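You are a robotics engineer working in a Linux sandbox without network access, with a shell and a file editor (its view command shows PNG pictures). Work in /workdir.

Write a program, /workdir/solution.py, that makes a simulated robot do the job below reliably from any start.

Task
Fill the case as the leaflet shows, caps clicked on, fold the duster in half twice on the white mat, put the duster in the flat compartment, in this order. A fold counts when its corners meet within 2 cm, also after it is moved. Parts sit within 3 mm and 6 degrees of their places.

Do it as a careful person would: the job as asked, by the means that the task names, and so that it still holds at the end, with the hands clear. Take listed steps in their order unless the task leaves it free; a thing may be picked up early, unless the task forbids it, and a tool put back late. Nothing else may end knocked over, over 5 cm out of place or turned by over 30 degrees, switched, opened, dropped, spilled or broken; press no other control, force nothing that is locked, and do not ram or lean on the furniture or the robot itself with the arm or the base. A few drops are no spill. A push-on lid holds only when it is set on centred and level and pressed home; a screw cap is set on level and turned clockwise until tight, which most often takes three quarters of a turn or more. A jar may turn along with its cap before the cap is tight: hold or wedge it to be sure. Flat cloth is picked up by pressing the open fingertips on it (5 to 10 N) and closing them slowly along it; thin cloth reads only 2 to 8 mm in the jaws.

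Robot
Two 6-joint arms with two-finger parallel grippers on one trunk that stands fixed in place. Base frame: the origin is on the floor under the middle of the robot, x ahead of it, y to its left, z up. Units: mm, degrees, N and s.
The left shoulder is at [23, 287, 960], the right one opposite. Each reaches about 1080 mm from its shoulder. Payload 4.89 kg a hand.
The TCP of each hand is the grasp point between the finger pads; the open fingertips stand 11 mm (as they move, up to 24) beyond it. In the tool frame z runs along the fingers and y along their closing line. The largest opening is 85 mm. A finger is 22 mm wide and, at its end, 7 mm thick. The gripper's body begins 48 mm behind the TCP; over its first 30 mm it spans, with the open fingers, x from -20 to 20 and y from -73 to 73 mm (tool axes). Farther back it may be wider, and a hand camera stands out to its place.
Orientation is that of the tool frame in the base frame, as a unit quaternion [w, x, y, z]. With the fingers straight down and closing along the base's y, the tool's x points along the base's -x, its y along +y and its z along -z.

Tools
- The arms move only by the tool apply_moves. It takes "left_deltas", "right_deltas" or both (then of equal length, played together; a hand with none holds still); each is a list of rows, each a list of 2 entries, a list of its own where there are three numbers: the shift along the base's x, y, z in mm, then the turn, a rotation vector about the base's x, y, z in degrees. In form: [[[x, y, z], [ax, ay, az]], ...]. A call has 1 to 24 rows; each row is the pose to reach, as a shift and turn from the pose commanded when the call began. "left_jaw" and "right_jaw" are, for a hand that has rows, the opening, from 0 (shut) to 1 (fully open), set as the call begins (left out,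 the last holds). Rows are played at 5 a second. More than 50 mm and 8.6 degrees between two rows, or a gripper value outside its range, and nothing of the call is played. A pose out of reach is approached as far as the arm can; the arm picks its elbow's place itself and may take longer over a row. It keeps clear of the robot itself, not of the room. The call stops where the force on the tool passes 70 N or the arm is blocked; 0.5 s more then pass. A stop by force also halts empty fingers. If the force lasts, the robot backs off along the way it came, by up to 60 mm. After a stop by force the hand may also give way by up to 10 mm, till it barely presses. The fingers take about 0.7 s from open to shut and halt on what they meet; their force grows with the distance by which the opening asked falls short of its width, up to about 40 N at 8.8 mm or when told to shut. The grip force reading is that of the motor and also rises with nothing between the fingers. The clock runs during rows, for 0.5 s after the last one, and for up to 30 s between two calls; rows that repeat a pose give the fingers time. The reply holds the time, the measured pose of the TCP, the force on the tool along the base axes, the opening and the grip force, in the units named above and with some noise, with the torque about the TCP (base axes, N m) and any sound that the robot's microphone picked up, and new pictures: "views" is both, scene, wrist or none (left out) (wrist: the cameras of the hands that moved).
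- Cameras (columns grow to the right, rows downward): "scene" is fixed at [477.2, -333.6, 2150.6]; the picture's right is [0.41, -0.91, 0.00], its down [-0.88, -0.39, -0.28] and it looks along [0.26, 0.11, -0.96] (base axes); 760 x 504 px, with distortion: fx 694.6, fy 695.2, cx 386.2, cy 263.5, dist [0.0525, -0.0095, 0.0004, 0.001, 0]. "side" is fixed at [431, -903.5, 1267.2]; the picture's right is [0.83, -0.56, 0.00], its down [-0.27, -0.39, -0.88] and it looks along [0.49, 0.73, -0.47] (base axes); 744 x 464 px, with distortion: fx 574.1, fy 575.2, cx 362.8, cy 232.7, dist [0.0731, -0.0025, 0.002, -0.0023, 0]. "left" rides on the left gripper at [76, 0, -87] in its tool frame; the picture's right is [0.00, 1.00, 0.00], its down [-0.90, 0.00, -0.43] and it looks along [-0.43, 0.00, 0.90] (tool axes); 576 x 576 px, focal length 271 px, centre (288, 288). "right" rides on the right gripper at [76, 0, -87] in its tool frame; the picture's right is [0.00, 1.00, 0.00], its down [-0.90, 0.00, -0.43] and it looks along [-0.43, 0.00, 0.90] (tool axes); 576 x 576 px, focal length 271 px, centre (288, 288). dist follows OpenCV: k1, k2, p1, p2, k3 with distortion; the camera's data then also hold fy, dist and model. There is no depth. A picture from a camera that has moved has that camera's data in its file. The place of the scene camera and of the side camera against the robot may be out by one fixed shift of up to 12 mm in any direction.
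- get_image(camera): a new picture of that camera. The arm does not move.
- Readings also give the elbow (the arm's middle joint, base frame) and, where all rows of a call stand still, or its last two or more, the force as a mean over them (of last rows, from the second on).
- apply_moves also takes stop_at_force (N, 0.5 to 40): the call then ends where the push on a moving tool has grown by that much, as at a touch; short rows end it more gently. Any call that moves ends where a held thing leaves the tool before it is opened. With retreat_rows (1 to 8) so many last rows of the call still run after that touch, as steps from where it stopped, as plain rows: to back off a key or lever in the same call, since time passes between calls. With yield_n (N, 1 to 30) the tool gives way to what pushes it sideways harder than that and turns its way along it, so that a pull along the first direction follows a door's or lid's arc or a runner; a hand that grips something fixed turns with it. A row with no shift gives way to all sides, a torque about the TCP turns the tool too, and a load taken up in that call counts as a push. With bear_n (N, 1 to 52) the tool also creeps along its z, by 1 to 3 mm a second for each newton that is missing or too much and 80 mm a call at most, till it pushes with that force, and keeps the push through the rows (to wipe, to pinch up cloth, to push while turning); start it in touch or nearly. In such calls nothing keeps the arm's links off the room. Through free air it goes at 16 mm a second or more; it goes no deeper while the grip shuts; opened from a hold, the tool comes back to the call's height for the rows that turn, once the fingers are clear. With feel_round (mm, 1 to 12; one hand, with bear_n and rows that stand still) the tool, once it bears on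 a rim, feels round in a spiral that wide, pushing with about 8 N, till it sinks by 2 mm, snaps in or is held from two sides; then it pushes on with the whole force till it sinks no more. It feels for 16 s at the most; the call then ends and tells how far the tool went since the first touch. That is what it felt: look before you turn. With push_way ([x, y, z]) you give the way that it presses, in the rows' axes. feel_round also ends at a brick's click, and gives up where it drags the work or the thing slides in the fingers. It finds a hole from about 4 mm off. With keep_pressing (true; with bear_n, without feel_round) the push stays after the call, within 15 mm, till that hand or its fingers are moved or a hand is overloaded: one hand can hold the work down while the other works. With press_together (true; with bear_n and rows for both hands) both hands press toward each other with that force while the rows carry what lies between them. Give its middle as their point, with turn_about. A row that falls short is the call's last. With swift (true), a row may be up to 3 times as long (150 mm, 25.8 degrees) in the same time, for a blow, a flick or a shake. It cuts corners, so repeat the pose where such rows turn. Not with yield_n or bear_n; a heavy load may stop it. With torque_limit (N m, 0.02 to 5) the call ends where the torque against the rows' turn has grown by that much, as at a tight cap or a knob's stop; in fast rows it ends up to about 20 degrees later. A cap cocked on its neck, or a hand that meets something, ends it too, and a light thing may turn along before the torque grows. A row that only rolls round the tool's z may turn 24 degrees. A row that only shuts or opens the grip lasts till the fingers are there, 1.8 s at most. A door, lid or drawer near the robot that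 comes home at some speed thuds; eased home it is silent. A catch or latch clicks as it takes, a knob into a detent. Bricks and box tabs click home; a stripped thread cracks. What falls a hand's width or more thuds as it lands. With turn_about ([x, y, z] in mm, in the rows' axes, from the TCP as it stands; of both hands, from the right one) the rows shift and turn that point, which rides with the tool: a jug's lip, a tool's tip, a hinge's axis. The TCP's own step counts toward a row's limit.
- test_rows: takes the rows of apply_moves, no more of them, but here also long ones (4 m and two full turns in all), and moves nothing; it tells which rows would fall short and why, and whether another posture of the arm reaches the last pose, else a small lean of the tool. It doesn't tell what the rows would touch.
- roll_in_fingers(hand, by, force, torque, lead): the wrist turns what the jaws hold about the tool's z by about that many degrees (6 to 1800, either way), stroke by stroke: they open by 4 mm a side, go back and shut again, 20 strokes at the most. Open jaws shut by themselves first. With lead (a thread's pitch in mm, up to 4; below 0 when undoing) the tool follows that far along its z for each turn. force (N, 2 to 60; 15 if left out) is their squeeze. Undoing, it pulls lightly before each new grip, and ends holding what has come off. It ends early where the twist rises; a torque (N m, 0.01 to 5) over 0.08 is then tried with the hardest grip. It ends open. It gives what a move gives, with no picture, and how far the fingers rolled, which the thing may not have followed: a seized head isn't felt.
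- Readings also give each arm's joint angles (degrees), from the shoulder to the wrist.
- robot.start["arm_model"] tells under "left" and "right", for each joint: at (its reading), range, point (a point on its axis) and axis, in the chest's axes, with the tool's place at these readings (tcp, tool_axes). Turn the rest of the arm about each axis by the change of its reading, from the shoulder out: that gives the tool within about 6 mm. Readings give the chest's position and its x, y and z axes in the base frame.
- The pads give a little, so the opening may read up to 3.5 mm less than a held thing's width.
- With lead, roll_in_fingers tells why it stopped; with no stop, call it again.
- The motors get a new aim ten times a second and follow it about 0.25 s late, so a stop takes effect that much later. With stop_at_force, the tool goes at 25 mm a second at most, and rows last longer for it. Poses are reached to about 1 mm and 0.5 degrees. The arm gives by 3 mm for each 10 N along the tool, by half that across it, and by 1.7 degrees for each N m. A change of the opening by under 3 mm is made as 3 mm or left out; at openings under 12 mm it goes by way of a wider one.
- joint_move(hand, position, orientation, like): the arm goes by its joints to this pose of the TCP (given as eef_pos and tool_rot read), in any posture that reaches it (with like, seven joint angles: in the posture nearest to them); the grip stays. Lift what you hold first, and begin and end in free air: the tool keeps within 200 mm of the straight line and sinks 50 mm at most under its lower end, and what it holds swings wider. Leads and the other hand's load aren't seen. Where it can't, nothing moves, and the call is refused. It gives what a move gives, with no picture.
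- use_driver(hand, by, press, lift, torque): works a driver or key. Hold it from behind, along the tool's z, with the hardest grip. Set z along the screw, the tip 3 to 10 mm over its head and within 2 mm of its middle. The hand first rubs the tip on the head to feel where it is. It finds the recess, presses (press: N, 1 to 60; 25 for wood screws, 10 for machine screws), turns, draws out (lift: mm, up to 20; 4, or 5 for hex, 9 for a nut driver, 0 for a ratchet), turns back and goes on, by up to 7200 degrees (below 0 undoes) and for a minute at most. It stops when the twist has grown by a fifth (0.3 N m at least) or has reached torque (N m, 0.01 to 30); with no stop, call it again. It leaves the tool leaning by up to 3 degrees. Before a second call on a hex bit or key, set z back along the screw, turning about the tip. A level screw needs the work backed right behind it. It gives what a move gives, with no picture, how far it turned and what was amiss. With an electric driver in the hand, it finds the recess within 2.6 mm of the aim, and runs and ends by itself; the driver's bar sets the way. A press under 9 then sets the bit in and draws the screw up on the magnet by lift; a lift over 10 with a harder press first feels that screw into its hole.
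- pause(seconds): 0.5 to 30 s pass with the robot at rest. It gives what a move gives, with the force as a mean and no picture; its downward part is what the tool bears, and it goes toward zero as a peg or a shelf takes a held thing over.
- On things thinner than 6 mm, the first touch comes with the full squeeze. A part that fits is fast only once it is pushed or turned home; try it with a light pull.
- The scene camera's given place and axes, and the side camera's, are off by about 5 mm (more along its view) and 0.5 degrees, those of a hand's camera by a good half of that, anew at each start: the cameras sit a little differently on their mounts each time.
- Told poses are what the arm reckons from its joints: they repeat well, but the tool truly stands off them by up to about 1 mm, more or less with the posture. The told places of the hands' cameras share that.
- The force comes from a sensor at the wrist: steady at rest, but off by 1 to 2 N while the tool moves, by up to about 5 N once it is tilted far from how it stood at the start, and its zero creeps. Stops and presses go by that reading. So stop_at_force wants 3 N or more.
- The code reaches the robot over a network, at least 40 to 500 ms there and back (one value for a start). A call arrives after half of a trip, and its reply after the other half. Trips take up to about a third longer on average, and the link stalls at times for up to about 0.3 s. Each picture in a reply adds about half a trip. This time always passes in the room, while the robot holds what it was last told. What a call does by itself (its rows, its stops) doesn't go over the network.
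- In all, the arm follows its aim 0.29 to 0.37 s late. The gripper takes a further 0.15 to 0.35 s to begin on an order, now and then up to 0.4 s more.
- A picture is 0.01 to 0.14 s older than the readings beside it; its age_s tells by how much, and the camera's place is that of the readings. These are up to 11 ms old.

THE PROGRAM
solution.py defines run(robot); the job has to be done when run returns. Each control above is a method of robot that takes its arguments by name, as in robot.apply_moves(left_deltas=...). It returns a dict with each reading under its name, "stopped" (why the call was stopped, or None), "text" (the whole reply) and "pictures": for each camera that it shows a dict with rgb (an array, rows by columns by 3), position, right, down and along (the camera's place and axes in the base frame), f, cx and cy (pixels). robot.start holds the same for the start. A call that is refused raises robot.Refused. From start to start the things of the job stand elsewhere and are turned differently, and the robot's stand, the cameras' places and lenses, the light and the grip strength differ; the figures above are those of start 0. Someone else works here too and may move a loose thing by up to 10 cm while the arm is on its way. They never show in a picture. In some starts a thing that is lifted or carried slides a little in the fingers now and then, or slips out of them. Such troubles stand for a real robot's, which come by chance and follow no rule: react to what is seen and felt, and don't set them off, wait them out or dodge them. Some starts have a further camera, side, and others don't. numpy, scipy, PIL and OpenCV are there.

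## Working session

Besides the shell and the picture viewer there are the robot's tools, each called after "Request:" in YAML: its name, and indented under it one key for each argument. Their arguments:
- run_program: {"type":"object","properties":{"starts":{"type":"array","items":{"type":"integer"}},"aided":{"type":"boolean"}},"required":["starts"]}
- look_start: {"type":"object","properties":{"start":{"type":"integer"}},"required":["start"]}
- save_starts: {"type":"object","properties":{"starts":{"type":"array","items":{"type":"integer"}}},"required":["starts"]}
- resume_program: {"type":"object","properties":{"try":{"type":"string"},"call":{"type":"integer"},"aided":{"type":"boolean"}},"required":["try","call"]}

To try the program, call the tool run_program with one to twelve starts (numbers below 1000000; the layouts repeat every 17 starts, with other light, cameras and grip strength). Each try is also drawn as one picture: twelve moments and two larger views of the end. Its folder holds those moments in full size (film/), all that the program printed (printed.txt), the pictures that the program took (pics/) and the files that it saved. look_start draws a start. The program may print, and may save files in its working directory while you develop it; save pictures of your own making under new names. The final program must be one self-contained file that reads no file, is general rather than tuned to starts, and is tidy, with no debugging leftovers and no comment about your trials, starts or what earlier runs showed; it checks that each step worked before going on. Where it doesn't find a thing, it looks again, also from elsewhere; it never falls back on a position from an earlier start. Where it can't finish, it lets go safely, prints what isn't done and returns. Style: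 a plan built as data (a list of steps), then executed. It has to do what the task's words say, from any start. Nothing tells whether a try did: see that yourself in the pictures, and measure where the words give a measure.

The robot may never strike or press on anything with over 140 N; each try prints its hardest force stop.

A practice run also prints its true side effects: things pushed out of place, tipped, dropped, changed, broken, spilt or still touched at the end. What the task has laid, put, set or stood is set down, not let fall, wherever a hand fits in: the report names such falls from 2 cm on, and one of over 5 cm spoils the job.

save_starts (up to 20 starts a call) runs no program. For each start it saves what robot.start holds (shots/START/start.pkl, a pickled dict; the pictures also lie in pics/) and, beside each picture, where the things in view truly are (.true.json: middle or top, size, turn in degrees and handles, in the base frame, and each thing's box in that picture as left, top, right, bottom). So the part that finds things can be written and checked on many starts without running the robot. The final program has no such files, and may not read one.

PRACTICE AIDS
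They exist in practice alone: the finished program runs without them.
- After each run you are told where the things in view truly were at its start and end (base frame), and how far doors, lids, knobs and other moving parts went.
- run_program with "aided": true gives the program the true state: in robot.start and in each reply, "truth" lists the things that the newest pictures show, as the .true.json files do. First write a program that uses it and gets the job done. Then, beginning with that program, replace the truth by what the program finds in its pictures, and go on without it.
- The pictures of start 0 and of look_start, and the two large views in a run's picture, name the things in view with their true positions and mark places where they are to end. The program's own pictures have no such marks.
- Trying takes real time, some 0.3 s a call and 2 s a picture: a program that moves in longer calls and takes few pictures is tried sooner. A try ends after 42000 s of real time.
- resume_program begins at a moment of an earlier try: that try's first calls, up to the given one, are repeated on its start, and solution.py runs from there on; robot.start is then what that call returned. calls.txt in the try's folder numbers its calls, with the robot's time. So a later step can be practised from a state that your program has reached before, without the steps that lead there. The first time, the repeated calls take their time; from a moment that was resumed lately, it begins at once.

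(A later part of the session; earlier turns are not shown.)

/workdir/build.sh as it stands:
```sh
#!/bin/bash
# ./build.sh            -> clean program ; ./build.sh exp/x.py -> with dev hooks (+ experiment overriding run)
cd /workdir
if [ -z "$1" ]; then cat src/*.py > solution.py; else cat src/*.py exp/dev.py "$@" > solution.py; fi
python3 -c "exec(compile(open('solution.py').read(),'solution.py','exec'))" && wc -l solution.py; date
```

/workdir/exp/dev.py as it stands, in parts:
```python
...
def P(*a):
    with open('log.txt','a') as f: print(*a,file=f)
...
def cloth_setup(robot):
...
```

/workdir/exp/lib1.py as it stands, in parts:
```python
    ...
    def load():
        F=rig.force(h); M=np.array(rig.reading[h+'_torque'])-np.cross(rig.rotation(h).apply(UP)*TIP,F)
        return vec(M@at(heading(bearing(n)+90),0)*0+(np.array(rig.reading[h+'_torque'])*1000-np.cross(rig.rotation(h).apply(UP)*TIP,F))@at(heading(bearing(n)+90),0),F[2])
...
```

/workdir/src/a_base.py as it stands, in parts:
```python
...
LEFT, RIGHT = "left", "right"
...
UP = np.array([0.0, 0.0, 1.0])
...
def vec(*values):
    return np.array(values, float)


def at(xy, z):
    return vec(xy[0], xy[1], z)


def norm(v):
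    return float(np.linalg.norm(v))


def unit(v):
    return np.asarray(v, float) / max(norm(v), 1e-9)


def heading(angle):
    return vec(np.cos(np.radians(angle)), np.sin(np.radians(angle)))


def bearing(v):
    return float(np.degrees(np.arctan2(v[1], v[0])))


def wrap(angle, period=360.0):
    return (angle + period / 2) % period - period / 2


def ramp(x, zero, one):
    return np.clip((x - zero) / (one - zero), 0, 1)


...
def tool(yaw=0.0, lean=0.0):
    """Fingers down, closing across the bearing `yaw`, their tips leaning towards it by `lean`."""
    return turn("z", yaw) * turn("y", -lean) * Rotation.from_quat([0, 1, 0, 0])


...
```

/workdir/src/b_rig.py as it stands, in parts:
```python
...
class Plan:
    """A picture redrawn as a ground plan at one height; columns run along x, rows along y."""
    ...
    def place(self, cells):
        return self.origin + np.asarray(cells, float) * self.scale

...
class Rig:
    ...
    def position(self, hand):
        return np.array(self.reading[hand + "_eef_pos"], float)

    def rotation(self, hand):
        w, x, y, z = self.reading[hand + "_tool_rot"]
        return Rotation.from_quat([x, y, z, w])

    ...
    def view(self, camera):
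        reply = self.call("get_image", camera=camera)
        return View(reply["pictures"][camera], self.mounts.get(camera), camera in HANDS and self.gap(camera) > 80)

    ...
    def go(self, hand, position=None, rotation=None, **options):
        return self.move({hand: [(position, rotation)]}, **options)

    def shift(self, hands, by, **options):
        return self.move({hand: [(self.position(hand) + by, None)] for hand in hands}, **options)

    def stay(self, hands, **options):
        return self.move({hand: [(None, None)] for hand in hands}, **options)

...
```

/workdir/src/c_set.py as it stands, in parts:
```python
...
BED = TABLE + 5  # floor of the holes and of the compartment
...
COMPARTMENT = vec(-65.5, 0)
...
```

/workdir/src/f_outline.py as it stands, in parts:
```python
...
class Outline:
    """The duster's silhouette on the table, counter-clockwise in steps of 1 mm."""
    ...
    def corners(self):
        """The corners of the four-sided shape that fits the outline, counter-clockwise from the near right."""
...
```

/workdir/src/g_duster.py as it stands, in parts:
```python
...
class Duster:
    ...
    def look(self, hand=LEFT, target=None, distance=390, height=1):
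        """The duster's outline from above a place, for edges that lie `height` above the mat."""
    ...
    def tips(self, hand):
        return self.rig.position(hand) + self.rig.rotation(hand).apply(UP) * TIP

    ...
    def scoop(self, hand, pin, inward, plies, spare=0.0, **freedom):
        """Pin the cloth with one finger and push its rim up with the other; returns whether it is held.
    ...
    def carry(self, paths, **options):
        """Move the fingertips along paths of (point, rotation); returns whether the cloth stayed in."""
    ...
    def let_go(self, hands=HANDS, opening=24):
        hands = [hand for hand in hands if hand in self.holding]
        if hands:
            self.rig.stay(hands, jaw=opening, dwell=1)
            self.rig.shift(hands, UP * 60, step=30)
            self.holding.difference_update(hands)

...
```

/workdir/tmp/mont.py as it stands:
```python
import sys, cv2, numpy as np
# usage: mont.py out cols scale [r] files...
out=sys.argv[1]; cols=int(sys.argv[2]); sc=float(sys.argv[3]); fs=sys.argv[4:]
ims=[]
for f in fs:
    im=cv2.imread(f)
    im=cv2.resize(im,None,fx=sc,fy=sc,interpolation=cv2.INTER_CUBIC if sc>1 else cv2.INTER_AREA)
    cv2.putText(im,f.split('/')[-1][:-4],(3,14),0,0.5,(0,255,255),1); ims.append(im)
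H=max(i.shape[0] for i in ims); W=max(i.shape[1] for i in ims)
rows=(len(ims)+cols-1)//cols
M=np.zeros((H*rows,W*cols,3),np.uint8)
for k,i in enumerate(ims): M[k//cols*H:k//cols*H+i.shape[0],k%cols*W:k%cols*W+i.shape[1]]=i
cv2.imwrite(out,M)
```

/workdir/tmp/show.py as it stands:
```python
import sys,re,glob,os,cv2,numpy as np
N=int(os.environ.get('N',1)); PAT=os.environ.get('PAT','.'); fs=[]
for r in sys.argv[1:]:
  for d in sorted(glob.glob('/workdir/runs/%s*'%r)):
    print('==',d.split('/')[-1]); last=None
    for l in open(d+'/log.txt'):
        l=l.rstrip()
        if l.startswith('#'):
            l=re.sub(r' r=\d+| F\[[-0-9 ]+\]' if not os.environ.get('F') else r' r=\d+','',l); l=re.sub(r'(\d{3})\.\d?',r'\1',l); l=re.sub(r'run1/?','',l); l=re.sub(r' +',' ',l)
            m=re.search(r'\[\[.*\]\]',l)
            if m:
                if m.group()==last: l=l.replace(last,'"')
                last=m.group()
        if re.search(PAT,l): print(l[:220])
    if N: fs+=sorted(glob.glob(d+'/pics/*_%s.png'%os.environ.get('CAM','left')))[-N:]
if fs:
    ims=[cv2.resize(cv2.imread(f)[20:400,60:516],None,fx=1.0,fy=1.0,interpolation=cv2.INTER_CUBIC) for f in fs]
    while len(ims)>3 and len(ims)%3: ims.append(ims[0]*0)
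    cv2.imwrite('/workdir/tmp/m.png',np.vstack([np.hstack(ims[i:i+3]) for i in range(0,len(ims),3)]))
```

```bash
cd /workdir && grep -n "fit_mount\|MAT" runs/031_start9/log.txt runs/031_start14/log.txt runs/030_start3/log.txt | cut -c1-220; N=0 PAT='^#1(4[4-9]|5|6|7|8)|====|QUAD|>>' python3 tmp/show.py 031_start9 | tail -62 | cut -c1-200; sed -n 155,162p runs/031_start9/calls.txt | cut -c1-150; cat exp/lib1.py | head -20; python3 - <<'E'
import json,glob
t=json.load(open(glob.glob('/workdir/shots/1/pics/*scene.true.json')[0]))
t=t if isinstance(t,list) else t.get('things',t)
print([x for x in t if x['name']=='duster'])
E
```

```text
runs/031_start9/log.txt:11:  >> fit_mount (array([-4.39,  1.73,  5.54, -0.1 ,  0.07,  0.11]), array([ 777.8, -107.9,   -0.4]), 0.49, [3, 3, 3, 3])
runs/031_start9/log.txt:22:  >> fit_mount (array([ 0.94, -0.85,  7.59,  0.07, -0.24, -0.09]), array([740. , 200.7,   0.1]), 0.37, [71, 59, 76])
runs/031_start9/log.txt:23:MAT [740.04018224 200.6701889 ] [740.0, 200.0, 742.0]
runs/031_start14/log.txt:11:  >> fit_mount (array([-1.93,  1.23, -0.01,  0.1 ,  0.17,  0.04]), array([768.8,   3.1,  -3.2]), 0.39, [3, 3, 3, 3])
runs/031_start14/log.txt:22:  >> fit_mount (array([ 0.68, -1.47,  7.06,  0.16, -0.25, -0.09]), array([790.5, 299.7,  -0.2]), 0.37, [71, 63, 76])
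runs/031_start14/log.txt:23:MAT [790.5000473  299.69846957] [790.0, 300.0, 742.0]
runs/030_start3/log.txt:11:  >> fit_mount (array([-2.21, -0.14,  4.35,  0.08,  0.02,  0.08]), array([ 438.3, -255.9,   -1.4]), 0.38, [3, 3, 3, 3])
runs/030_start3/log.txt:22:  >> fit_mount (array([ 2.46,  1.22,  3.17, -0.04, -0.08, -0.05]), array([439.6,  49.5,  -0.4]), 0.38, [71, 56, 72])
runs/030_start3/log.txt:23:MAT [439.57563034  49.48174605] [440.0, 50.0, 742.0]
===== open_by_edge []
  >> scoop (True, 'left', 1.5, 'yaw -43 in -132', 'lean 5')
  >> scoop (True, 'right', 2.2, 'yaw 38 in 128', 'lean 2')
===== lay_flat []
===== drape [262.0, 250.0, -1]
#144 t=327 spread/let_go l[567 345 768] g23.7/0 r[567 38.9 768 ] g24.4/0 " 0.97 z752
#145 t=329 spread/let_go l[568 345 829] g23.7/0 r[568 39.2 828] g24.4/0 " 0.97 z752
#146 t=335 spread/look l[ 775 200 1042] g85.1/0 r[ 299 -680 1079] g85.1/0 " 0.97 z752
#147 t=335 spread/look get_image " 0.97 z752
  QUAD sides [270, 269, 270, 264] gaps [8, 6, 14, 4] TRUE d  [[1,1,1],[4,4,2],[3,2,4],[-16,-12,1]]
===== halve []
#148 t=335 halve get_image " 0.97 z752
  QUAD sides [270, 268, 270, 264] gaps [8, 6, 14, 4] TRUE d  [[1,1,1],[4,4,2],[3,2,4],[-16,-12,1]]
#149 t=342 halve/pinch l[725 300 804] g44.0/0 r[719 73.8 804] g44.4/0 " 0.97 z752
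#150 t=343 halve/pinch l[725 299 766] g44.0/0 r[720 73.9 766] g44.4/0 " 0.97 z752
#151 t=345 pinch/bear l[725 299 765] g44.8/2 r[719 73.6 765] g44.8/0 [[855,49,743],[588,63,744],[594,324,746],[845,305,743]] 0.97 z752
#152 t=347 pinch/bear l[725 300 768] g1.9/14 r[720 73.5 767] g1.9/11 [[843,49,743],[607,60,744],[611,326,745],[830,307,743]] 0.89 z762
  >> pinch (True, [1.9, 1.9])
#153 t=349 halve/carry l[725 300 887] g1.9/14 r[719 72.9 888] g1.9/10 [[727,54,743],[693,59,750],[708,322,748],[732,306,754]] 0.19 z877
#154 t=351 halve/carry l[788 303 893] g1.9/14 r[787 78.4 893] g1.9/10 [[786,58,749],[784,63,752],[780,325,752],[788,312,763]] 0.10 z883
#155 t=354 halve/carry l[634 303 772] g1.9/14 r[634 78.2 772] g1.9/11 [[755,55,743],[746,65,748],[748,325,750],[755,322,745]] 0.47 z761
#156 t=356 halve/let_go l[634 303 772] g24.1/0 r[634 78.2 772] g24.1/0 [[755,55,743],[746,65,748],[749,325,750],[755,322,744]] 0.49 z758
#157 t=357 halve/let_go l[634 302 832] g24.1/0 r[634 78.1 832] g24.1/0 " 0.49 z758
===== quarter []
#158 t=363 quarter/look l[720 190 992] g85.1/0 r[ 300 -679 1080] g85.1/0 " 0.49 z758
#159 t=363 quarter/look get_image " 0.49 z758
  QUAD sides [127, 271, 133, 264] gaps [1, 8, 11, 2] TRUE d [9, 14, 257, 260, 267, 270] [[-2,-1,1],[-11,9,6],[-11,-2,8],[-5,-5,2]]
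#160 t=366 quarter/scoop l[706 70.3 804] g44.4/0 " 0.49 z758
#161 t=368 quarter/scoop l[706 70.3 769] g44.4/0 " 0.49 z758
#162 t=370 scoop/bear l[706 69.7 765] g45.1/3 " 0.49 z758
#163 t=371 scoop/bear l[706 69.7 765] g45.1/2 " 0.49 z758
#164 t=373 scoop/bear l[707 70.9 766] g37.7/4 [[754,54,743],[747,64,749],[749,325,750],[755,322,743]] 0.49 z758
#165 t=375 scoop/bear l[707 76.3 767] g28.9/6 [[753,56,743],[747,65,750],[749,325,749],[755,322,743]] 0.48 z758
#166 t=376 scoop/bear l[707 81.2 767] g20.4/5 [[751,59,743],[745,67,750],[749,325,749],[755,322,743]] 0.47 z758
#167 t=379 scoop/bear l[707 87.1 768 ] g11.8/3 [[747,68,743],[737,75,752],[750,324,749],[755,322,743]] 0.46 z759
#168 t=381 scoop/bear l[706 89.7 767] g6.7/16 [[742,70,745],[732,75,751],[750,324,749],[755,322,743]] 0.46 z765
  >> scoop (True, 'left', 6.7, 'yaw -1 in 89', 'lean 5')
#169 t=384 quarter/carry l[707 290 769] g2.2/36 [[751,282,758],[736,283,755],[749,325,747],[754,323,743]] 0.26 z771
#170 t=386 quarter/brush l[707 290 769] g24.4/0 [[752,290,759],[735,291,760],[750,326,745],[754,323,743]] 0.27 z774
#171 t=388 brush/carry l[705 345 773] g24.4/0 [[748,345,768],[734,327,770],[751,327,743],[740,340,743]] 0.27 z770
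#172 t=390 quarter/let_go l[705 345 773] g24.4/0 " 0.27 z771
#173 t=391 quarter/let_go l[705 345 833 ] g24.4/0 [[748,346,768],[742,330,762],[751,326,743],[740,340,743]] 0.27 z768
===== stow []
#174 t=394 stow/look l[728 255 914] g85.1/0 r[ 300 -679 1080] g85.1/0 " 0.27 z768
#175 t=394 stow/look get_image " 0.27 z768
  QUAD sides [138, 149, 129, 135] gaps [2, 12, 1, 4] TRUE d [18, 18, 21, 22, 27, 32] [[-5,-9,26],[-11,-25,20],[-2,-29,1],[-13,-15,1]]
#176 t=397 stow/scoop l[704 221 804] g44.0/0 " 0.27 z768
#177 t=399 stow/scoop l[705 221 770] g44.0/0 " 0.27 z768
#178 t=401 scoop/bear l[704 220 765] g44.8/4 " 0.27 z768
#179 t=403 scoop/bear l[704 225 766] g36.3/1 [[748,346,768],[743,330,762],[751,326,743],[740,340,743]] 0.27 z768
#180 t=404 scoop/bear l[705 229 767] g28.5/2 " 0.26 z768
#181 t=406 scoop/bear l[705 232 768] g18.9/1 [[749,345,768],[743,329,762],[752,326,743],[740,340,743]] 0.24 z768
#182 t=408 scoop/bear l[705 235 768] g11.1/7 [[749,345,768],[743,328,762],[752,325,743],[740,340,743]] 0.23 z776
#183 t=410 scoop/bear l[705 242 768] g6.7/22 [[748,347,768],[742,331,762],[753,325,743],[740,340,743]] 0.23 z775
  >> scoop (True, 'left', 6.7, 'yaw -3 in 87', 'lean 5')
#184 t=413 stow/carry l[712 45.1 805] g3.0/8 [[763,142,764],[753,123,757],[768,123,743],[766,156,743]] 0.21 z807
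#185 t=417 stow/carry l[ 711 -147 779] g3.0/8 [[765,-35,765],[753,-59,760],[773,-59,746],[771,-24,746]] 0.24 z781
#186 t=418 stow/let_go l[ 711 -147 779] g14.1/0 [[765,-35,766],[754,-57,760],[773,-59,746],[771,-24,746]] 0.25 z774
#187 t=420 stow/let_go l[ 711 -147 839] g14.1/0 [[765,-35,765],[754,-58,760],[773,-59,746],[771,-24,746]] 0.26 z774
#188 t=422 stow/look l[ 761 -107 913] g85.1/0 r[ 300 -679 1079] g85.1/0 " 0.26 z774
#189 t=422 stow/look get_image " 0.26 z774
  QUAD sides [135, 145, 137, 127] gaps [2, 10, 6, 3] TRUE d [23, 24, 26, 32, 35, 41] [[-6,-13,23],[-17,-36,18],[2,-37,4],[0,-2,4]]
155 354.1 s apply_moves
156 356.0 s apply_moves
157 357.4 s apply_moves
158 362.9 s apply_moves
159 363.3 s get_image
160 365.9 s apply_moves
161 367.8 s apply_moves
162 369.5 s apply_moves
def variant():
    q=open('/workdir/exp/queue').read().strip().split('\n'); open('/workdir/exp/queue','w').write('\n'.join(q[1:])); P('VARIANT',q[0]); return eval('dict(%s)'%q[0])
def corners_now():
    C=true_corners()[:,:2]; m=C.mean(0); o=sorted(range(4),key=lambda i:bearing(C[i]-m))
    return C[o],o   # NR, FR, FL, NL
def rolled(out,angle): return Rotation.from_rotvec(at(heading(bearing(out)+90),0)*angle,degrees=True)
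def xpinch(d,grips,g,force,floor=0,roll=0):
    rig=d.rig
    poses={h:d.grip_pose(h,*gr)[1:] for h,gr in grips.items()}
    poses={h:(p,rolled(-grips[h][1],roll)*r) for h,(p,r) in poses.items()}
    rig.travel({h:(p+UP*30,r) for h,(p,r) in poses.items()},830,jaw=g)
    rig.move({h:[(p+UP*(0.5+floor),r)] for h,(p,r) in poses.items()},step=22)
    rig.stay(grips,bear_n=force,push_way=DOWN,dwell=2); rig.stay(grips,bear_n=force,push_way=DOWN,dwell=1,jaw=0)
    if not d.holds(grips): raise Trouble('empty')
def dist(i,j): C=true_corners(); return (C[i]-C[j]).round().astype(int).tolist()
def pose(tips,yaw,out,tilt):
    r=rolled(out,tilt)*tool(yaw); return tips-r.apply(UP)*TIP,r
def run(robot):
    try: run1(robot)
    except Trouble as e: P('TROUBLE',e)
[{'name': 'duster', 'centre': [609.0, 322.0, 758.0], 'corners': [[703.0, 233.0, 743.0], [597.0, 414.0, 759.0], [557.0, 375.0, 765.0], [645.0, 203.0, 754.0]], 'top_z': 795.0, 'own_corners': [[568.0, 380.0, 743.0], [611.0, 316.0, 743.0], [703.0, 233.0, 743.0], [585.0, 268.0, 743.0]], 'lies_open': 0.19, 'box': [313, 348, 358, 451]}]
```

```bash
cd /workdir && cat > exp/lib2.py <<'E'
def variant():
    q=open('/workdir/exp/queue').read().strip().split('\n'); open('/workdir/exp/queue','w').write('\n'.join(q[1:])); P('NOTE',q[0]); return eval('dict(%s)'%q[0])
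MOUNTS={(740,200):[0.94,-0.85,7.59,0.07,-0.24,-0.09],(790,300):[0.68,-1.47,7.06,0.16,-0.25,-0.09],(440,50):[2.46,1.22,3.17,-0.04,-0.08,-0.05]}
def setup(robot):
    rig,b,d=cloth_setup(robot); DEV['cloth']=2
    rig.mounts[LEFT]=np.array(MOUNTS.get(tuple(d.mat.round().astype(int).tolist()),[0,0,4,0,0,0]),float)
    return rig,b,d
def tilted(way,angle):
    "fingertips swing towards way"
    return Rotation.from_rotvec(at(heading(bearing(way)-90),0)*angle,degrees=True)
def run(robot):
    try: run1(robot)
    except Trouble as e: P('TROUBLE',e)
E
cat > exp/x_flip.py <<'E'
def release(d,hand,out,gap=10,run=45):
    rig=d.rig; r=rig.rotation(hand); y=r.apply(vec(0,1,0)); y*=np.sign(y[2])
    rig.go(hand,rig.position(hand)+y*gap/2,r,jaw=gap,dwell=2)
    rig.shift([hand],at(out*run,run*0.15),step=12)
    rig.shift([hand],UP*60,step=30); d.holding.discard(hand)
def flip(d,quad,u,v,ang,tilt,over=0,top=0.9,land=10):
    a,b,c,e=quad; rig=d.rig
    first,last=heading(bearing(b-a)+90),heading(bearing(c-e)+90)
    inward=heading(bearing(first)+ang); out=heading(bearing(last)-ang)
    if not d.scoop(LEFT,b+unit(a-b)*u+first*v,inward,2,then_turn=-2*ang): d.let_go(); return
    rig.stay([LEFT],dwell=2)
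    start,end=d.tips(LEFT)[:2],c+unit(e-c)*u-last*(v-over)
    swing,yaw=wrap(bearing(out)-bearing(inward)),d.yaw(LEFT); R=norm(end-start)/2*top
    arc=((0.03,0.2),(0.2,0.73),(0.45,1),(0.7,0.83),(0.9,0.45),(1,land/R))
    path=[(at(start+(end-start)*f,d.floor+h*R),tilted(-heading(bearing(inward)+swing*f),tilt*ramp(f,0.3,0.9))*tool(yaw+swing*f)) for f,h in arc]
    d.carry({LEFT:path},step=30,dwell=1)
    release(d,LEFT,out)
def run1(robot):
    rig,b,d=setup(robot); V=variant()
    quad=Outline(Plan(rig.view(LEFT),d.mat,340,d.floor+5)).corners()
    flip(d,quad,**V)
    d.look(target=d.mat+(-60,55),distance=220,height=5)
E
cat exp/lib2.py exp/x_flip.py > exp/x.py && ./build.sh exp/x.py && cat > exp/queue <<'E'
u=20,v=20,ang=45,tilt=45
u=54,v=36,ang=0,tilt=45
u=95,v=36,ang=0,tilt=45
E
```

```text
1597 solution.py
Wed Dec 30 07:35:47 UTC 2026
```

Request:
resume_program:
  try: "031_start9"
  call: 159
  aided: true

```text
start 9: the program ran to its end; ended at 397 s after 17 calls; force stops 0; side effects: none; picture: runs/032_start9/film.png
truly, at the start (base frame, mm): eyepiece case middle [778.0, -107.0, 752.0], turned -90.0 degrees; red eyepiece middle [643.0, -353.0, 771.0], turned -162.0 degrees; yellow eyepiece middle [746.0, -294.0, 771.0], turned 19.0 degrees; blue eyepiece middle [684.0, -515.0, 771.0], turned -82.0 degrees; brass extender tube middle [712.0, -406.0, 779.0], turned 133.0 degrees; lens fluid bottle middle [645.0, -262.0, 780.0], turned 43.0 degrees; orange dust blower middle [842.0, -304.0, 791.0], turned 114.0 degrees; white eye cap middle [853.0, -410.0, 747.0], turned -128.0 degrees; white eye cap middle [747.0, -527.0, 747.0], turned -79.0 degrees; white eye cap middle [827.0, -480.0, 747.0], turned 3.0 degrees; green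 tube cap middle [572.0, -299.0, 747.0], turned -48.0 degrees; teal bottle cap middle [585.0, -396.0, 747.0], turned -65.0 degrees; duster middle [761.0, 246.0, 763.0], its own corners [[758.0, 330.0, 743.0], [792.0, 251.0, 743.0], [798.0, 130.0, 743.0], [719.0, 229.0, 742.0]], 19% lying open; white mat top [740.0, 200.0, 742.0], turned -90.0 degrees; flat compartment top [712.0, -107.0, 745.0], turned -90.0 degrees
truly, at the end (base frame, mm): eyepiece case middle [778.0, -107.0, 752.0], turned -90.0 degrees; red eyepiece middle [643.0, -353.0, 771.0], turned -162.0 degrees; yellow eyepiece middle [746.0, -294.0, 771.0], turned 19.0 degrees; blue eyepiece middle [684.0, -515.0, 771.0], turned -82.0 degrees; brass extender tube middle [712.0, -406.0, 779.0], turned 133.0 degrees; lens fluid bottle middle [645.0, -262.0, 780.0], turned 43.0 degrees; orange dust blower middle [842.0, -304.0, 791.0], turned 114.0 degrees; white eye cap middle [853.0, -410.0, 747.0], turned -128.0 degrees; white eye cap middle [747.0, -527.0, 747.0], turned -79.0 degrees; white eye cap middle [827.0, -480.0, 747.0], turned 3.0 degrees; green tube cap middle [572.0, -299.0, 747.0], turned -48.0 degrees; teal bottle cap middle [585.0, -396.0, 747.0], turned -65.0 degrees; duster middle [702.0, 271.0, 748.0], its own corners [[761.0, 340.0, 750.0], [757.0, 330.0, 754.0], [752.0, 327.0, 743.0], [764.0, 335.0, 743.0]], 25% lying open; white mat top [740.0, 200.0, 742.0], turned -90.0 degrees; flat compartment top [712.0, -107.0, 745.0], turned -90.0 degrees
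```

Request:
resume_program:
  try: "031_start9"
  call: 159
  aided: true

```text
start 9: the program ran to its end; ended at 394 s after 16 calls; force stops 0; side effects: none; picture: runs/033_start9/film.png
truly, at the start (base frame, mm): eyepiece case middle [778.0, -107.0, 752.0], turned -90.0 degrees; red eyepiece middle [643.0, -353.0, 771.0], turned -162.0 degrees; yellow eyepiece middle [746.0, -294.0, 771.0], turned 19.0 degrees; blue eyepiece middle [684.0, -515.0, 771.0], turned -82.0 degrees; brass extender tube middle [712.0, -406.0, 779.0], turned 133.0 degrees; lens fluid bottle middle [645.0, -262.0, 780.0], turned 43.0 degrees; orange dust blower middle [842.0, -304.0, 791.0], turned 114.0 degrees; white eye cap middle [853.0, -410.0, 747.0], turned -128.0 degrees; white eye cap middle [747.0, -527.0, 747.0], turned -79.0 degrees; white eye cap middle [827.0, -480.0, 747.0], turned 3.0 degrees; green tube cap middle [572.0, -299.0, 747.0], turned -48.0 degrees; teal bottle cap middle [585.0, -396.0, 747.0], turned -65.0 degrees; duster middle [761.0, 246.0, 763.0], its own corners [[758.0, 330.0, 743.0], [792.0, 251.0, 743.0], [798.0, 130.0, 743.0], [719.0, 229.0, 742.0]], 19% lying open; white mat top [740.0, 200.0, 742.0], turned -90.0 degrees; flat compartment top [712.0, -107.0, 745.0], turned -90.0 degrees
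truly, at the end (base frame, mm): eyepiece case middle [778.0, -107.0, 752.0], turned -90.0 degrees; red eyepiece middle [643.0, -353.0, 771.0], turned -162.0 degrees; yellow eyepiece middle [746.0, -294.0, 771.0], turned 19.0 degrees; blue eyepiece middle [684.0, -515.0, 771.0], turned -82.0 degrees; brass extender tube middle [712.0, -406.0, 779.0], turned 133.0 degrees; lens fluid bottle middle [645.0, -262.0, 780.0], turned 43.0 degrees; orange dust blower middle [842.0, -304.0, 791.0], turned 114.0 degrees; white eye cap middle [853.0, -410.0, 747.0], turned -128.0 degrees; white eye cap middle [747.0, -527.0, 747.0], turned -79.0 degrees; white eye cap middle [827.0, -480.0, 747.0], turned 3.0 degrees; green tube cap middle [572.0, -299.0, 747.0], turned -48.0 degrees; teal bottle cap middle [585.0, -396.0, 747.0], turned -65.0 degrees; duster middle [696.0, 267.0, 746.0], its own corners [[749.0, 323.0, 770.0], [751.0, 317.0, 757.0], [753.0, 328.0, 744.0], [749.0, 334.0, 742.0]], 26% lying open; white mat top [740.0, 200.0, 742.0], turned -90.0 degrees; flat compartment top [712.0, -107.0, 745.0], turned -90.0 degrees
```

Request:
resume_program:
  try: "031_start9"
  call: 159
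  aided: true

```text
start 9: the program ran to its end; ended at 399 s after 19 calls; force stops 0; side effects: none; picture: runs/034_start9/film.png
truly, at the start (base frame, mm): eyepiece case middle [778.0, -107.0, 752.0], turned -90.0 degrees; red eyepiece middle [643.0, -353.0, 771.0], turned -162.0 degrees; yellow eyepiece middle [746.0, -294.0, 771.0], turned 19.0 degrees; blue eyepiece middle [684.0, -515.0, 771.0], turned -82.0 degrees; brass extender tube middle [712.0, -406.0, 779.0], turned 133.0 degrees; lens fluid bottle middle [645.0, -262.0, 780.0], turned 43.0 degrees; orange dust blower middle [842.0, -304.0, 791.0], turned 114.0 degrees; white eye cap middle [853.0, -410.0, 747.0], turned -128.0 degrees; white eye cap middle [747.0, -527.0, 747.0], turned -79.0 degrees; white eye cap middle [827.0, -480.0, 747.0], turned 3.0 degrees; green tube cap middle [572.0, -299.0, 747.0], turned -48.0 degrees; teal bottle cap middle [585.0, -396.0, 747.0], turned -65.0 degrees; duster middle [761.0, 246.0, 763.0], its own corners [[758.0, 330.0, 743.0], [792.0, 251.0, 743.0], [798.0, 130.0, 743.0], [719.0, 229.0, 742.0]], 19% lying open; white mat top [740.0, 200.0, 742.0], turned -90.0 degrees; flat compartment top [712.0, -107.0, 745.0], turned -90.0 degrees
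truly, at the end (base frame, mm): eyepiece case middle [778.0, -107.0, 752.0], turned -90.0 degrees; red eyepiece middle [643.0, -353.0, 771.0], turned -162.0 degrees; yellow eyepiece middle [746.0, -294.0, 771.0], turned 19.0 degrees; blue eyepiece middle [684.0, -515.0, 771.0], turned -82.0 degrees; brass extender tube middle [712.0, -406.0, 779.0], turned 133.0 degrees; lens fluid bottle middle [645.0, -262.0, 780.0], turned 43.0 degrees; orange dust blower middle [842.0, -304.0, 791.0], turned 114.0 degrees; white eye cap middle [853.0, -410.0, 747.0], turned -128.0 degrees; white eye cap middle [747.0, -527.0, 747.0], turned -79.0 degrees; white eye cap middle [827.0, -480.0, 747.0], turned 3.0 degrees; green tube cap middle [572.0, -299.0, 747.0], turned -48.0 degrees; teal bottle cap middle [585.0, -396.0, 747.0], turned -65.0 degrees; duster middle [685.0, 292.0, 747.0], its own corners [[726.0, 333.0, 753.0], [728.0, 340.0, 754.0], [749.0, 327.0, 749.0], [755.0, 325.0, 742.0]], 26% lying open; white mat top [740.0, 200.0, 742.0], turned -90.0 degrees; flat compartment top [712.0, -107.0, 745.0], turned -90.0 degrees
```

```bash
cd /workdir; N=0 PAT='^#(8|9|1)|QUAD|>>|NOTE' python3 tmp/show.py 032 033 034 | grep -v "^#1 " | cut -c1-190; N=1 C=3 S=0.9 python3 tmp/sum.py 032 033 034 >/dev/null; N=1 PAT=zzz python3 tmp/show.py 032 033 034 >/dev/null
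```

```text
== 032_start9
NOTE u=20,v=20,ang=45,tilt=45
  QUAD sides [127, 271, 133, 264] gaps [1, 8, 10, 2] TRUE d [9, 14, 257, 260, 267, 270] [[-2,-1,1],[-11,9,6],[-10,-2,8],[-4,-5,2]]
#8 t=377 scoop/bear l[745 68. 767] g20.0/2 [[749,60,746],[745,67,744],[749,325,750],[755,322,743]] 0.49 z758
#9 t=379 scoop/bear l[742 71.9 768 ] g10.4/1 [[741,68,746],[741,71,745],[749,325,750],[755,322,743]] 0.48 z758
#10 t=382 scoop/bear l[738 75.6 768] g3.0/7 [[734,74,744],[737,76,745],[749,325,750],[755,322,743]] 0.48 z758
  >> scoop (True, 'left', 3.0, 'yaw 45 in 134', 'lean 5')
#11 t=383 flip l[738 75.6 768] g3.0/7 " 0.48 z758
#12 t=388 flip/carry l[749 319 766] g2.2/5 [[736,310,749],[737,310,751],[752,327,742],[761,328,743]] 0.24 z785
#13 t=390 flip/release l[747 318 767] g9.2/0 [[733,309,753],[734,311,755],[752,327,742],[760,328,743]] 0.24 z783
#14 t=391 flip/release l[777 350 773 ] g9.2/0 [[761,340,750],[757,330,754],[752,327,743],[764,335,743]] 0.25 z782
#15 t=393 flip/release l[777 350 833] g9.2/0 " 0.25 z782
#16 t=396 look l[732 255 873] g85.1/0 r[ 299 -680 1080 ] g85.1/0 " 0.25 z782
#17 t=396 look get_image " 0.25 z782
  QUAD sides [140, 134, 138, 115] gaps [1, 5, 6, 1] TRUE d [9, 11, 12, 14, 14, 17] [[-5,1,8],[-9,-9,12],[-14,-12,1],[-2,-4,1]]
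== 033_start9
NOTE u=54,v=36,ang=0,tilt=45
  QUAD sides [127, 271, 133, 264] gaps [1, 8, 11, 2] TRUE d [9, 14, 257, 260, 267, 270] [[-2,-1,1],[-11,9,6],[-11,-2,8],[-5,-5,2]]
#8 t=378 scoop/bear l[703 85.2 767] g11.5/1 [[745,60,747],[742,65,751],[749,324,749],[755,322,743]] 0.47 z764
#9 t=380 scoop/bear l[703 89.1 768 ] g6.7/18 [[746,67,753],[740,67,753],[749,324,749],[755,322,743]] 0.46 z766
  >> scoop (True, 'left', 6.7, 'yaw -1 in 89', 'lean 3')
#10 t=382 flip l[703 89.1 768 ] g6.7/19 " 0.46 z766
#11 t=386 flip/carry l[705 307 765] g3.0/4 [[755,292,763],[745,285,766],[748,325,751],[754,323,743]] 0.26 z799
#12 t=387 flip/release l[705 305 767] g9.2/0 [[755,289,765],[747,288,766],[748,325,751],[754,323,744]] 0.27 z797
#13 t=389 flip/release l[703 350 773] g9.6/0 [[748,326,770],[751,317,757],[753,328,744],[749,334,742]] 0.26 z770
#14 t=390 flip/release l[702 350 833] g9.6/0 [[749,323,770],[751,317,757],[753,328,744],[749,334,742]] 0.26 z770
#15 t=394 look l[733 254 874] g85.1/0 r[ 299 -679 1080 ] g85.1/0 " 0.26 z770
#16 t=394 look get_image " 0.26 z770
  QUAD sides [132, 143, 134, 135] gaps [4, 4, 8, 5] TRUE d [7, 14, 17, 23, 27, 30] [[-6,-18,28],[-4,-24,15],[-2,-13,2],[-6,-7,0]]
== 034_start9
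NOTE u=95,v=36,ang=0,tilt=45
  QUAD sides [127, 271, 133, 264] gaps [1, 8, 11, 2] TRUE d [9, 14, 257, 260, 267, 270] [[-2,-1,1],[-11,9,6],[-11,-2,8],[-5,-5,2]]
#8 t=377 scoop/bear l[662 71.6 766] g37.7/5 [[755,55,743],[747,65,748],[749,325,750],[755,322,744]] 0.49 z756
#9 t=379 scoop/bear l[663 77.7 767] g28.9/5 [[754,56,743],[746,66,748],[749,325,750],[755,322,744]] 0.48 z757
#10 t=380 scoop/bear l[662 81.6 768 ] g20.4/5 [[752,56,743],[744,66,749],[749,325,750],[755,322,744]] 0.48 z760
#11 t=382 scoop/bear l[662 86. 768] g11.5/3 [[749,55,743],[742,66,749],[749,325,750],[755,322,744]] 0.47 z762
#12 t=385 scoop/bear l[663 92.7 767] g3.0/7 [[743,55,745],[740,64,750],[749,325,750],[755,322,744]] 0.45 z764
  >> scoop (True, 'left', 3.0, 'yaw -1 in 89', 'lean 6')
#13 t=386 flip l[663 92.7 767] g3.0/7 " 0.45 z764
#14 t=390 flip/carry l[664 306 765] g3.0/6 [[748,308,774],[744,272,769],[749,325,750],[755,323,743]] 0.26 z774
#15 t=392 flip/release l[664 303 767] g9.2/0 [[748,314,769],[749,290,768],[748,325,750],[754,323,743]] 0.27 z773
#16 t=394 flip/release l[663 348 774] g9.6/0 [[752,348,768],[750,329,769],[749,328,750],[754,325,743]] 0.26 z776
#17 t=395 flip/release l[663 348 834 ] g9.6/0 [[749,351,797],[745,337,780],[749,328,750],[754,325,743]] 0.24 z831
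#18 t=398 look l[732 254 874] g85.1/0 r[ 299 -679 1079] g85.1/0 [[726,333,753],[728,340,754],[749,327,749],[755,325,742]] 0.26 z765
#19 t=398 look get_image " 0.26 z765
  QUAD sides [141, 134, 138, 131] gaps [4, 7, 7, 6] TRUE d [7, 9, 24, 25, 32, 33] [[-12,-30,11],[-10,-23,12],[11,-36,7],[17,-38,0]]
```

View /workdir/tmp/m.png

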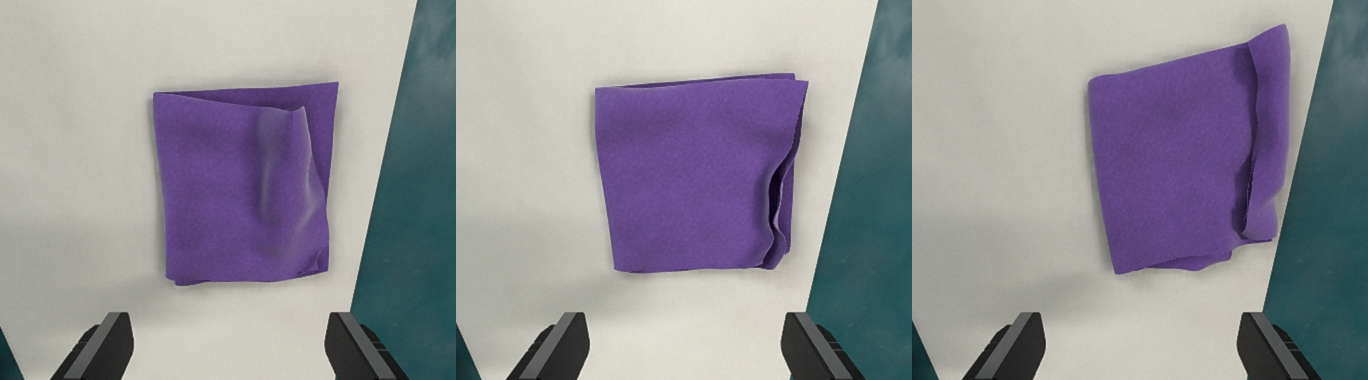

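```bash
cd /workdir
for r in 032 033 034; do tail -4 runs/${r}_start9/log.txt | grep -o "r=[0-9]*" | tail -1; stat -c %y runs/${r}_start9/film.png; done
python3 - <<'E'
s=open('/workdir/exp/x_flip.py').read()
s=s[:s.index('def run1')]
s+='''
def stow4(d,quad,D=28,tilt=30,flipped=True,corner=(-1,1)):
    a,b,c,e=quad; rig=d.rig; case=d.bench.case
    inward=unit(unit(b-c)+unit(e-c)); home=case.place(COMPARTMENT)
    out=unit(case.place(COMPARTMENT+corner)-home)
    swing=wrap(bearing(out if flipped else -out)-bearing(inward))
    if not d.scoop(LEFT,c+inward*D,inward,4,then_turn=swing): d.let_go(); return
    yaw=d.yaw(LEFT); here=d.tips(LEFT)[:2]; L=191-D; H=L+12
    d.carry({LEFT:[(at(here+inward*20,d.floor+70),tool(yaw)),(at(here+inward*(L-50),d.floor+H+25),tool(yaw))]},step=30,dwell=2)
    far=home-out*80; end=far+out*(L-12)
    d.carry({LEFT:[(at(far+out*25,BED+H+35),tool(yaw+swing))]},step=30,dwell=3)
    d.carry({LEFT:[(at(far,BED+L+2),tool(yaw+swing)),(at(far+out*25,BED+L-20),tool(yaw+swing)),(at(far+out*(L-45),BED+55),tilted(-out,tilt*0.6)*tool(yaw+swing)),(at(end,BED+12),tilted(-out,tilt)*tool(yaw+swing))]},step=25,dwell=1)
    r=rig.rotation(LEFT); rig.stay([LEFT],jaw=18,dwell=2); rig.shift([LEFT],-r.apply(UP)*60,step=20); d.holding.clear()
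def run1(robot):
    rig,b,d=setup(robot); V=variant(); S=V.pop('S',None)
    quad=Outline(Plan(rig.view(LEFT),d.mat,340,d.floor+5)).corners()
    flip(d,quad,**V)
    quad=d.look(target=d.mat+(-60,55),distance=220,height=5).corners()
    if S is not None:
        stow4(d,quad,**S)
        d.look(target=b.case.place(COMPARTMENT),distance=220,height=8)
'''
open('/workdir/exp/x_flip.py','w').write(s)
E
cat exp/lib2.py exp/x_flip.py > exp/x.py && ./build.sh exp/x.py && cat > exp/queue <<'E'
u=20,v=20,ang=45,tilt=45,top=1.05,over=-6,S=dict(D=30,flipped=True)
u=20,v=20,ang=45,tilt=45,top=1.25,over=-6,S=dict(D=30,flipped=False)
E
```

```text
r=2673
1970-01-01 00:00:00.000000000 +0000
r=181
1970-01-01 00:00:00.000000000 +0000
r=288
1970-01-01 00:00:00.000000000 +0000
1613 solution.py
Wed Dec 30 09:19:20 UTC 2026
```

Request:
resume_program:
  try: "031_start9"
  call: 159
  aided: true

```text
start 9: the program ran to its end; ended at 441 s after 35 calls; force stops 0; side effects: none; picture: runs/035_start9/film.png
truly, at the start (base frame, mm): eyepiece case middle [778.0, -107.0, 752.0], turned -90.0 degrees; red eyepiece middle [643.0, -353.0, 771.0], turned -162.0 degrees; yellow eyepiece middle [746.0, -294.0, 771.0], turned 19.0 degrees; blue eyepiece middle [684.0, -515.0, 771.0], turned -82.0 degrees; brass extender tube middle [712.0, -406.0, 779.0], turned 133.0 degrees; lens fluid bottle middle [645.0, -262.0, 780.0], turned 43.0 degrees; orange dust blower middle [842.0, -304.0, 791.0], turned 114.0 degrees; white eye cap middle [853.0, -410.0, 747.0], turned -128.0 degrees; white eye cap middle [747.0, -527.0, 747.0], turned -79.0 degrees; white eye cap middle [827.0, -480.0, 747.0], turned 3.0 degrees; green tube cap middle [572.0, -299.0, 747.0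], turned -48.0 degrees; teal bottle cap middle [585.0, -396.0, 747.0], turned -65.0 degrees; duster middle [761.0, 246.0, 763.0], its own corners [[758.0, 330.0, 743.0], [792.0, 251.0, 743.0], [798.0, 130.0, 743.0], [719.0, 229.0, 742.0]], 19% lying open; white mat top [740.0, 200.0, 742.0], turned -90.0 degrees; flat compartment top [712.0, -107.0, 745.0], turned -90.0 degrees
truly, at the end (base frame, mm): eyepiece case middle [778.0, -107.0, 752.0], turned -90.0 degrees; red eyepiece middle [643.0, -353.0, 771.0], turned -162.0 degrees; yellow eyepiece middle [746.0, -294.0, 771.0], turned 19.0 degrees; blue eyepiece middle [684.0, -515.0, 771.0], turned -82.0 degrees; brass extender tube middle [712.0, -406.0, 779.0], turned 133.0 degrees; lens fluid bottle middle [645.0, -262.0, 780.0], turned 43.0 degrees; orange dust blower middle [842.0, -304.0, 791.0], turned 114.0 degrees; white eye cap middle [853.0, -410.0, 747.0], turned -128.0 degrees; white eye cap middle [747.0, -527.0, 747.0], turned -79.0 degrees; white eye cap middle [827.0, -480.0, 747.0], turned 3.0 degrees; green tube cap middle [572.0, -299.0, 747.0], turned -48.0 degrees; teal bottle cap middle [585.0, -396.0, 747.0], turned -65.0 degrees; duster middle [720.0, -47.0, 759.0], its own corners [[729.0, -13.0, 765.0], [746.0, 18.0, 741.0], [821.0, 16.0, 746.0], [666.0, -57.0, 767.0]], 29% lying open; white mat top [740.0, 200.0, 742.0], turned -90.0 degrees; flat compartment top [712.0, -107.0, 745.0], turned -90.0 degrees; eyepiece leaflet middle [1084.0, -104.0, 873.0], turned -96.0 degrees
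```

Request:
resume_program:
  try: "031_start9"
  call: 159
  aided: true

```text
start 9: the program ran to its end; ended at 432 s after 31 calls; force stops 0; side effects: none; picture: runs/036_start9/film.png
truly, at the start (base frame, mm): eyepiece case middle [778.0, -107.0, 752.0], turned -90.0 degrees; red eyepiece middle [643.0, -353.0, 771.0], turned -162.0 degrees; yellow eyepiece middle [746.0, -294.0, 771.0], turned 19.0 degrees; blue eyepiece middle [684.0, -515.0, 771.0], turned -82.0 degrees; brass extender tube middle [712.0, -406.0, 779.0], turned 133.0 degrees; lens fluid bottle middle [645.0, -262.0, 780.0], turned 43.0 degrees; orange dust blower middle [842.0, -304.0, 791.0], turned 114.0 degrees; white eye cap middle [853.0, -410.0, 747.0], turned -128.0 degrees; white eye cap middle [747.0, -527.0, 747.0], turned -79.0 degrees; white eye cap middle [827.0, -480.0, 747.0], turned 3.0 degrees; green tube cap middle [572.0, -299.0, 747.0], turned -48.0 degrees; teal bottle cap middle [585.0, -396.0, 747.0], turned -65.0 degrees; duster middle [761.0, 246.0, 763.0], its own corners [[758.0, 330.0, 743.0], [792.0, 251.0, 743.0], [798.0, 130.0, 743.0], [719.0, 229.0, 742.0]], 19% lying open; white mat top [740.0, 200.0, 742.0], turned -90.0 degrees; flat compartment top [712.0, -107.0, 745.0], turned -90.0 degrees
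truly, at the end (base frame, mm): eyepiece case middle [778.0, -107.0, 752.0], turned -90.0 degrees; red eyepiece middle [643.0, -353.0, 771.0], turned -162.0 degrees; yellow eyepiece middle [746.0, -294.0, 771.0], turned 19.0 degrees; blue eyepiece middle [684.0, -515.0, 771.0], turned -82.0 degrees; brass extender tube middle [712.0, -406.0, 779.0], turned 133.0 degrees; lens fluid bottle middle [645.0, -262.0, 780.0], turned 43.0 degrees; orange dust blower middle [842.0, -304.0, 791.0], turned 114.0 degrees; white eye cap middle [853.0, -410.0, 747.0], turned -128.0 degrees; white eye cap middle [747.0, -527.0, 747.0], turned -79.0 degrees; white eye cap middle [827.0, -480.0, 747.0], turned 3.0 degrees; green tube cap middle [572.0, -299.0, 747.0], turned -48.0 degrees; teal bottle cap middle [585.0, -396.0, 747.0], turned -65.0 degrees; duster middle [709.0, 263.0, 749.0], its own corners [[739.0, 339.0, 747.0], [738.0, 323.0, 749.0], [750.0, 327.0, 744.0], [760.0, 325.0, 743.0]], 24% lying open; white mat top [740.0, 200.0, 742.0], turned -90.0 degrees; flat compartment top [712.0, -107.0, 745.0], turned -90.0 degrees; eyepiece leaflet middle [1084.0, -104.0, 873.0], turned -96.0 degrees
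```

```bash
cd /workdir; N=2 PAT='carry|release|stow4|QUAD|>>|NOTE|g[0-7]\.' python3 tmp/show.py 035 036 | grep -v "^#1 " | cut -c1-170
```

```text
== 035_start9
NOTE u=20,v=20,ang=45,tilt=45,top=1.05,over=-6,S=dict(D=30,flipped=True)
  QUAD sides [127, 271, 133, 264] gaps [1, 8, 11, 2] TRUE d [9, 14, 257, 260, 267, 270] [[-2,-1,1],[-11,9,6],[-11,-2,8],[-5,-5,2]]
#9 t=381 scoop/bear l[738 74.1 768] g2.2/8 [[733,69,761],[737,74,745],[751,324,748],[755,321,743]] 0.47 z761
  >> scoop (True, 'left', 2.2, 'yaw 44 in 134', 'lean 3')
#10 t=382 flip l[738 74.1 768] g2.2/9 " 0.47 z761
#11 t=387 flip/carry l[750 313 766] g2.2/9 [[741,316,761],[739,304,751],[750,326,745],[756,322,742]] 0.24 z777
#12 t=389 flip/release l[748 312 767] g10.4/0 [[737,315,763],[738,303,755],[750,326,744],[758,323,743]] 0.24 z777
#13 t=390 flip/release l[778 344 773] g10.4/0 [[747,330,752],[746,314,753],[751,326,744],[764,331,743]] 0.24 z775
#14 t=392 flip/release l[778 344 833] g10.4/0 " 0.24 z775
  QUAD sides [133, 133, 138, 117] gaps [1, 5, 9, 1] TRUE d [10, 14, 16, 16, 19, 27] [[-20,-3,10],[-21,-19,11],[-16,-7,2],[-3,-2,1]]
#17 t=399 stow4/scoop l[762 327 803] g44.0/0 " 0.24 z775
#18 t=401 stow4/scoop l[762 328 771 ] g44.0/0 [[746,333,748],[746,315,746],[751,326,744],[764,332,743]] 0.24 z775
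#27 t=418 scoop/bear l[750 314 768] g3.3/13 [[739,320,744],[746,313,744],[745,321,742],[748,313,744]] 0.24 z775
  >> scoop (True, 'left', 3.3, 'yaw -44 in -133', 'lean 10')
#28 t=421 stow4/carry l[668 229 958] g1.9/8 [[694,108,743],[706,124,743],[755,327,743],[668,230,933]] 0.28 z939
#29 t=425 stow4/carry l[ 748 -143 976] g1.9/7 [[729,-17,765],[752,16,745],[830,-1,758],[751,-146,951]] 0.30 z957
#30 t=429 stow4/carry l[655 -50.2 778] g1.9/7 [[729,-13,765],[748,18,743],[823,17,748],[664,-59,756]] 0.29 z786
#31 t=431 stow4 l[655 -50.2 778 ] g18.1/0 [[729,-13,765],[746,18,742],[820,15,746],[667,-59,764]] 0.29 z786
#32 t=433 stow4 l[634 -29. 830 ] g18.1/0 [[729,-13,765],[746,18,741],[821,16,746],[666,-57,767]] 0.29 z786
  QUAD sides [162, 100, 169, 173] gaps [20, 11, 20, 11] TRUE d [43, 75, 77, 98, 113, 173] [[-79,-42,23],[-62,-11,-1],[13,-13,4],[27,-75,25]]
== 036_start9
NOTE u=20,v=20,ang=45,tilt=45,top=1.25,over=-6,S=dict(D=30,flipped=False)
  QUAD sides [127, 271, 133, 264] gaps [1, 8, 11, 2] TRUE d [9, 14, 257, 260, 267, 270] [[-2,-1,1],[-11,9,6],[-11,-2,8],[-5,-5,2]]
#9 t=380 scoop/bear l[738 74.6 768] g2.2/12 [[734,70,763],[737,75,746],[750,324,749],[755,322,743]] 0.48 z763
  >> scoop (True, 'left', 2.2, 'yaw 44 in 134', 'lean 3')
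#10 t=382 flip l[738 74.6 768] g2.2/12 " 0.48 z763
#11 t=387 flip/carry l[751 313 767 ] g2.2/12 [[743,315,762],[739,304,752],[750,327,744],[755,324,742]] 0.23 z778
#12 t=388 flip/release l[748 311 767] g10.4/0 [[738,316,764],[736,302,755],[750,327,745],[757,325,743]] 0.23 z778
#13 t=390 flip/release l[778 344 774] g10.4/0 [[741,339,754],[744,322,755],[750,327,744],[760,325,743]] 0.23 z775
#14 t=392 flip/release l[778 343 833] g10.4/0 " 0.23 z775
  QUAD sides [135, 129, 152, 98] gaps [1, 4, 15, 1] TRUE d [10, 13, 17, 18, 20, 26] [[-34,3,12],[-31,-14,13],[-25,-9,2],[-15,-11,1]]
#17 t=399 stow4/scoop l[770 331 804] g44.0/0 " 0.23 z775
#18 t=400 stow4/scoop l[770 330 770] g44.0/0 [[741,339,749],[742,322,746],[750,327,743],[760,325,742]] 0.23 z776
#24 t=412 scoop/bear l[757 317 769] g1.5/2 [[742,338,745],[739,325,745],[750,327,742],[760,325,742]] 0.23 z776
  >> scoop (True, 'left', 1.5, 'yaw -44 in -134', 'lean 7')
#25 t=416 stow4/carry l[675 233 958] g0.0/28 [[739,339,747],[738,323,749],[750,327,744],[760,325,743]] 0.24 z775
#26 t=420 stow4/carry l[ 748 -143 976] g0.0/30 " 0.24 z775
#27 t=424 stow4/carry l[656 -49.9 777] g0.0/29 " 0.24 z775
#28 t=426 stow4 l[656 -50. 777] g18.1/0 " 0.24 z775
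#29 t=428 stow4 l[634 -28.4 829] g18.1/0 " 0.24 z775
```

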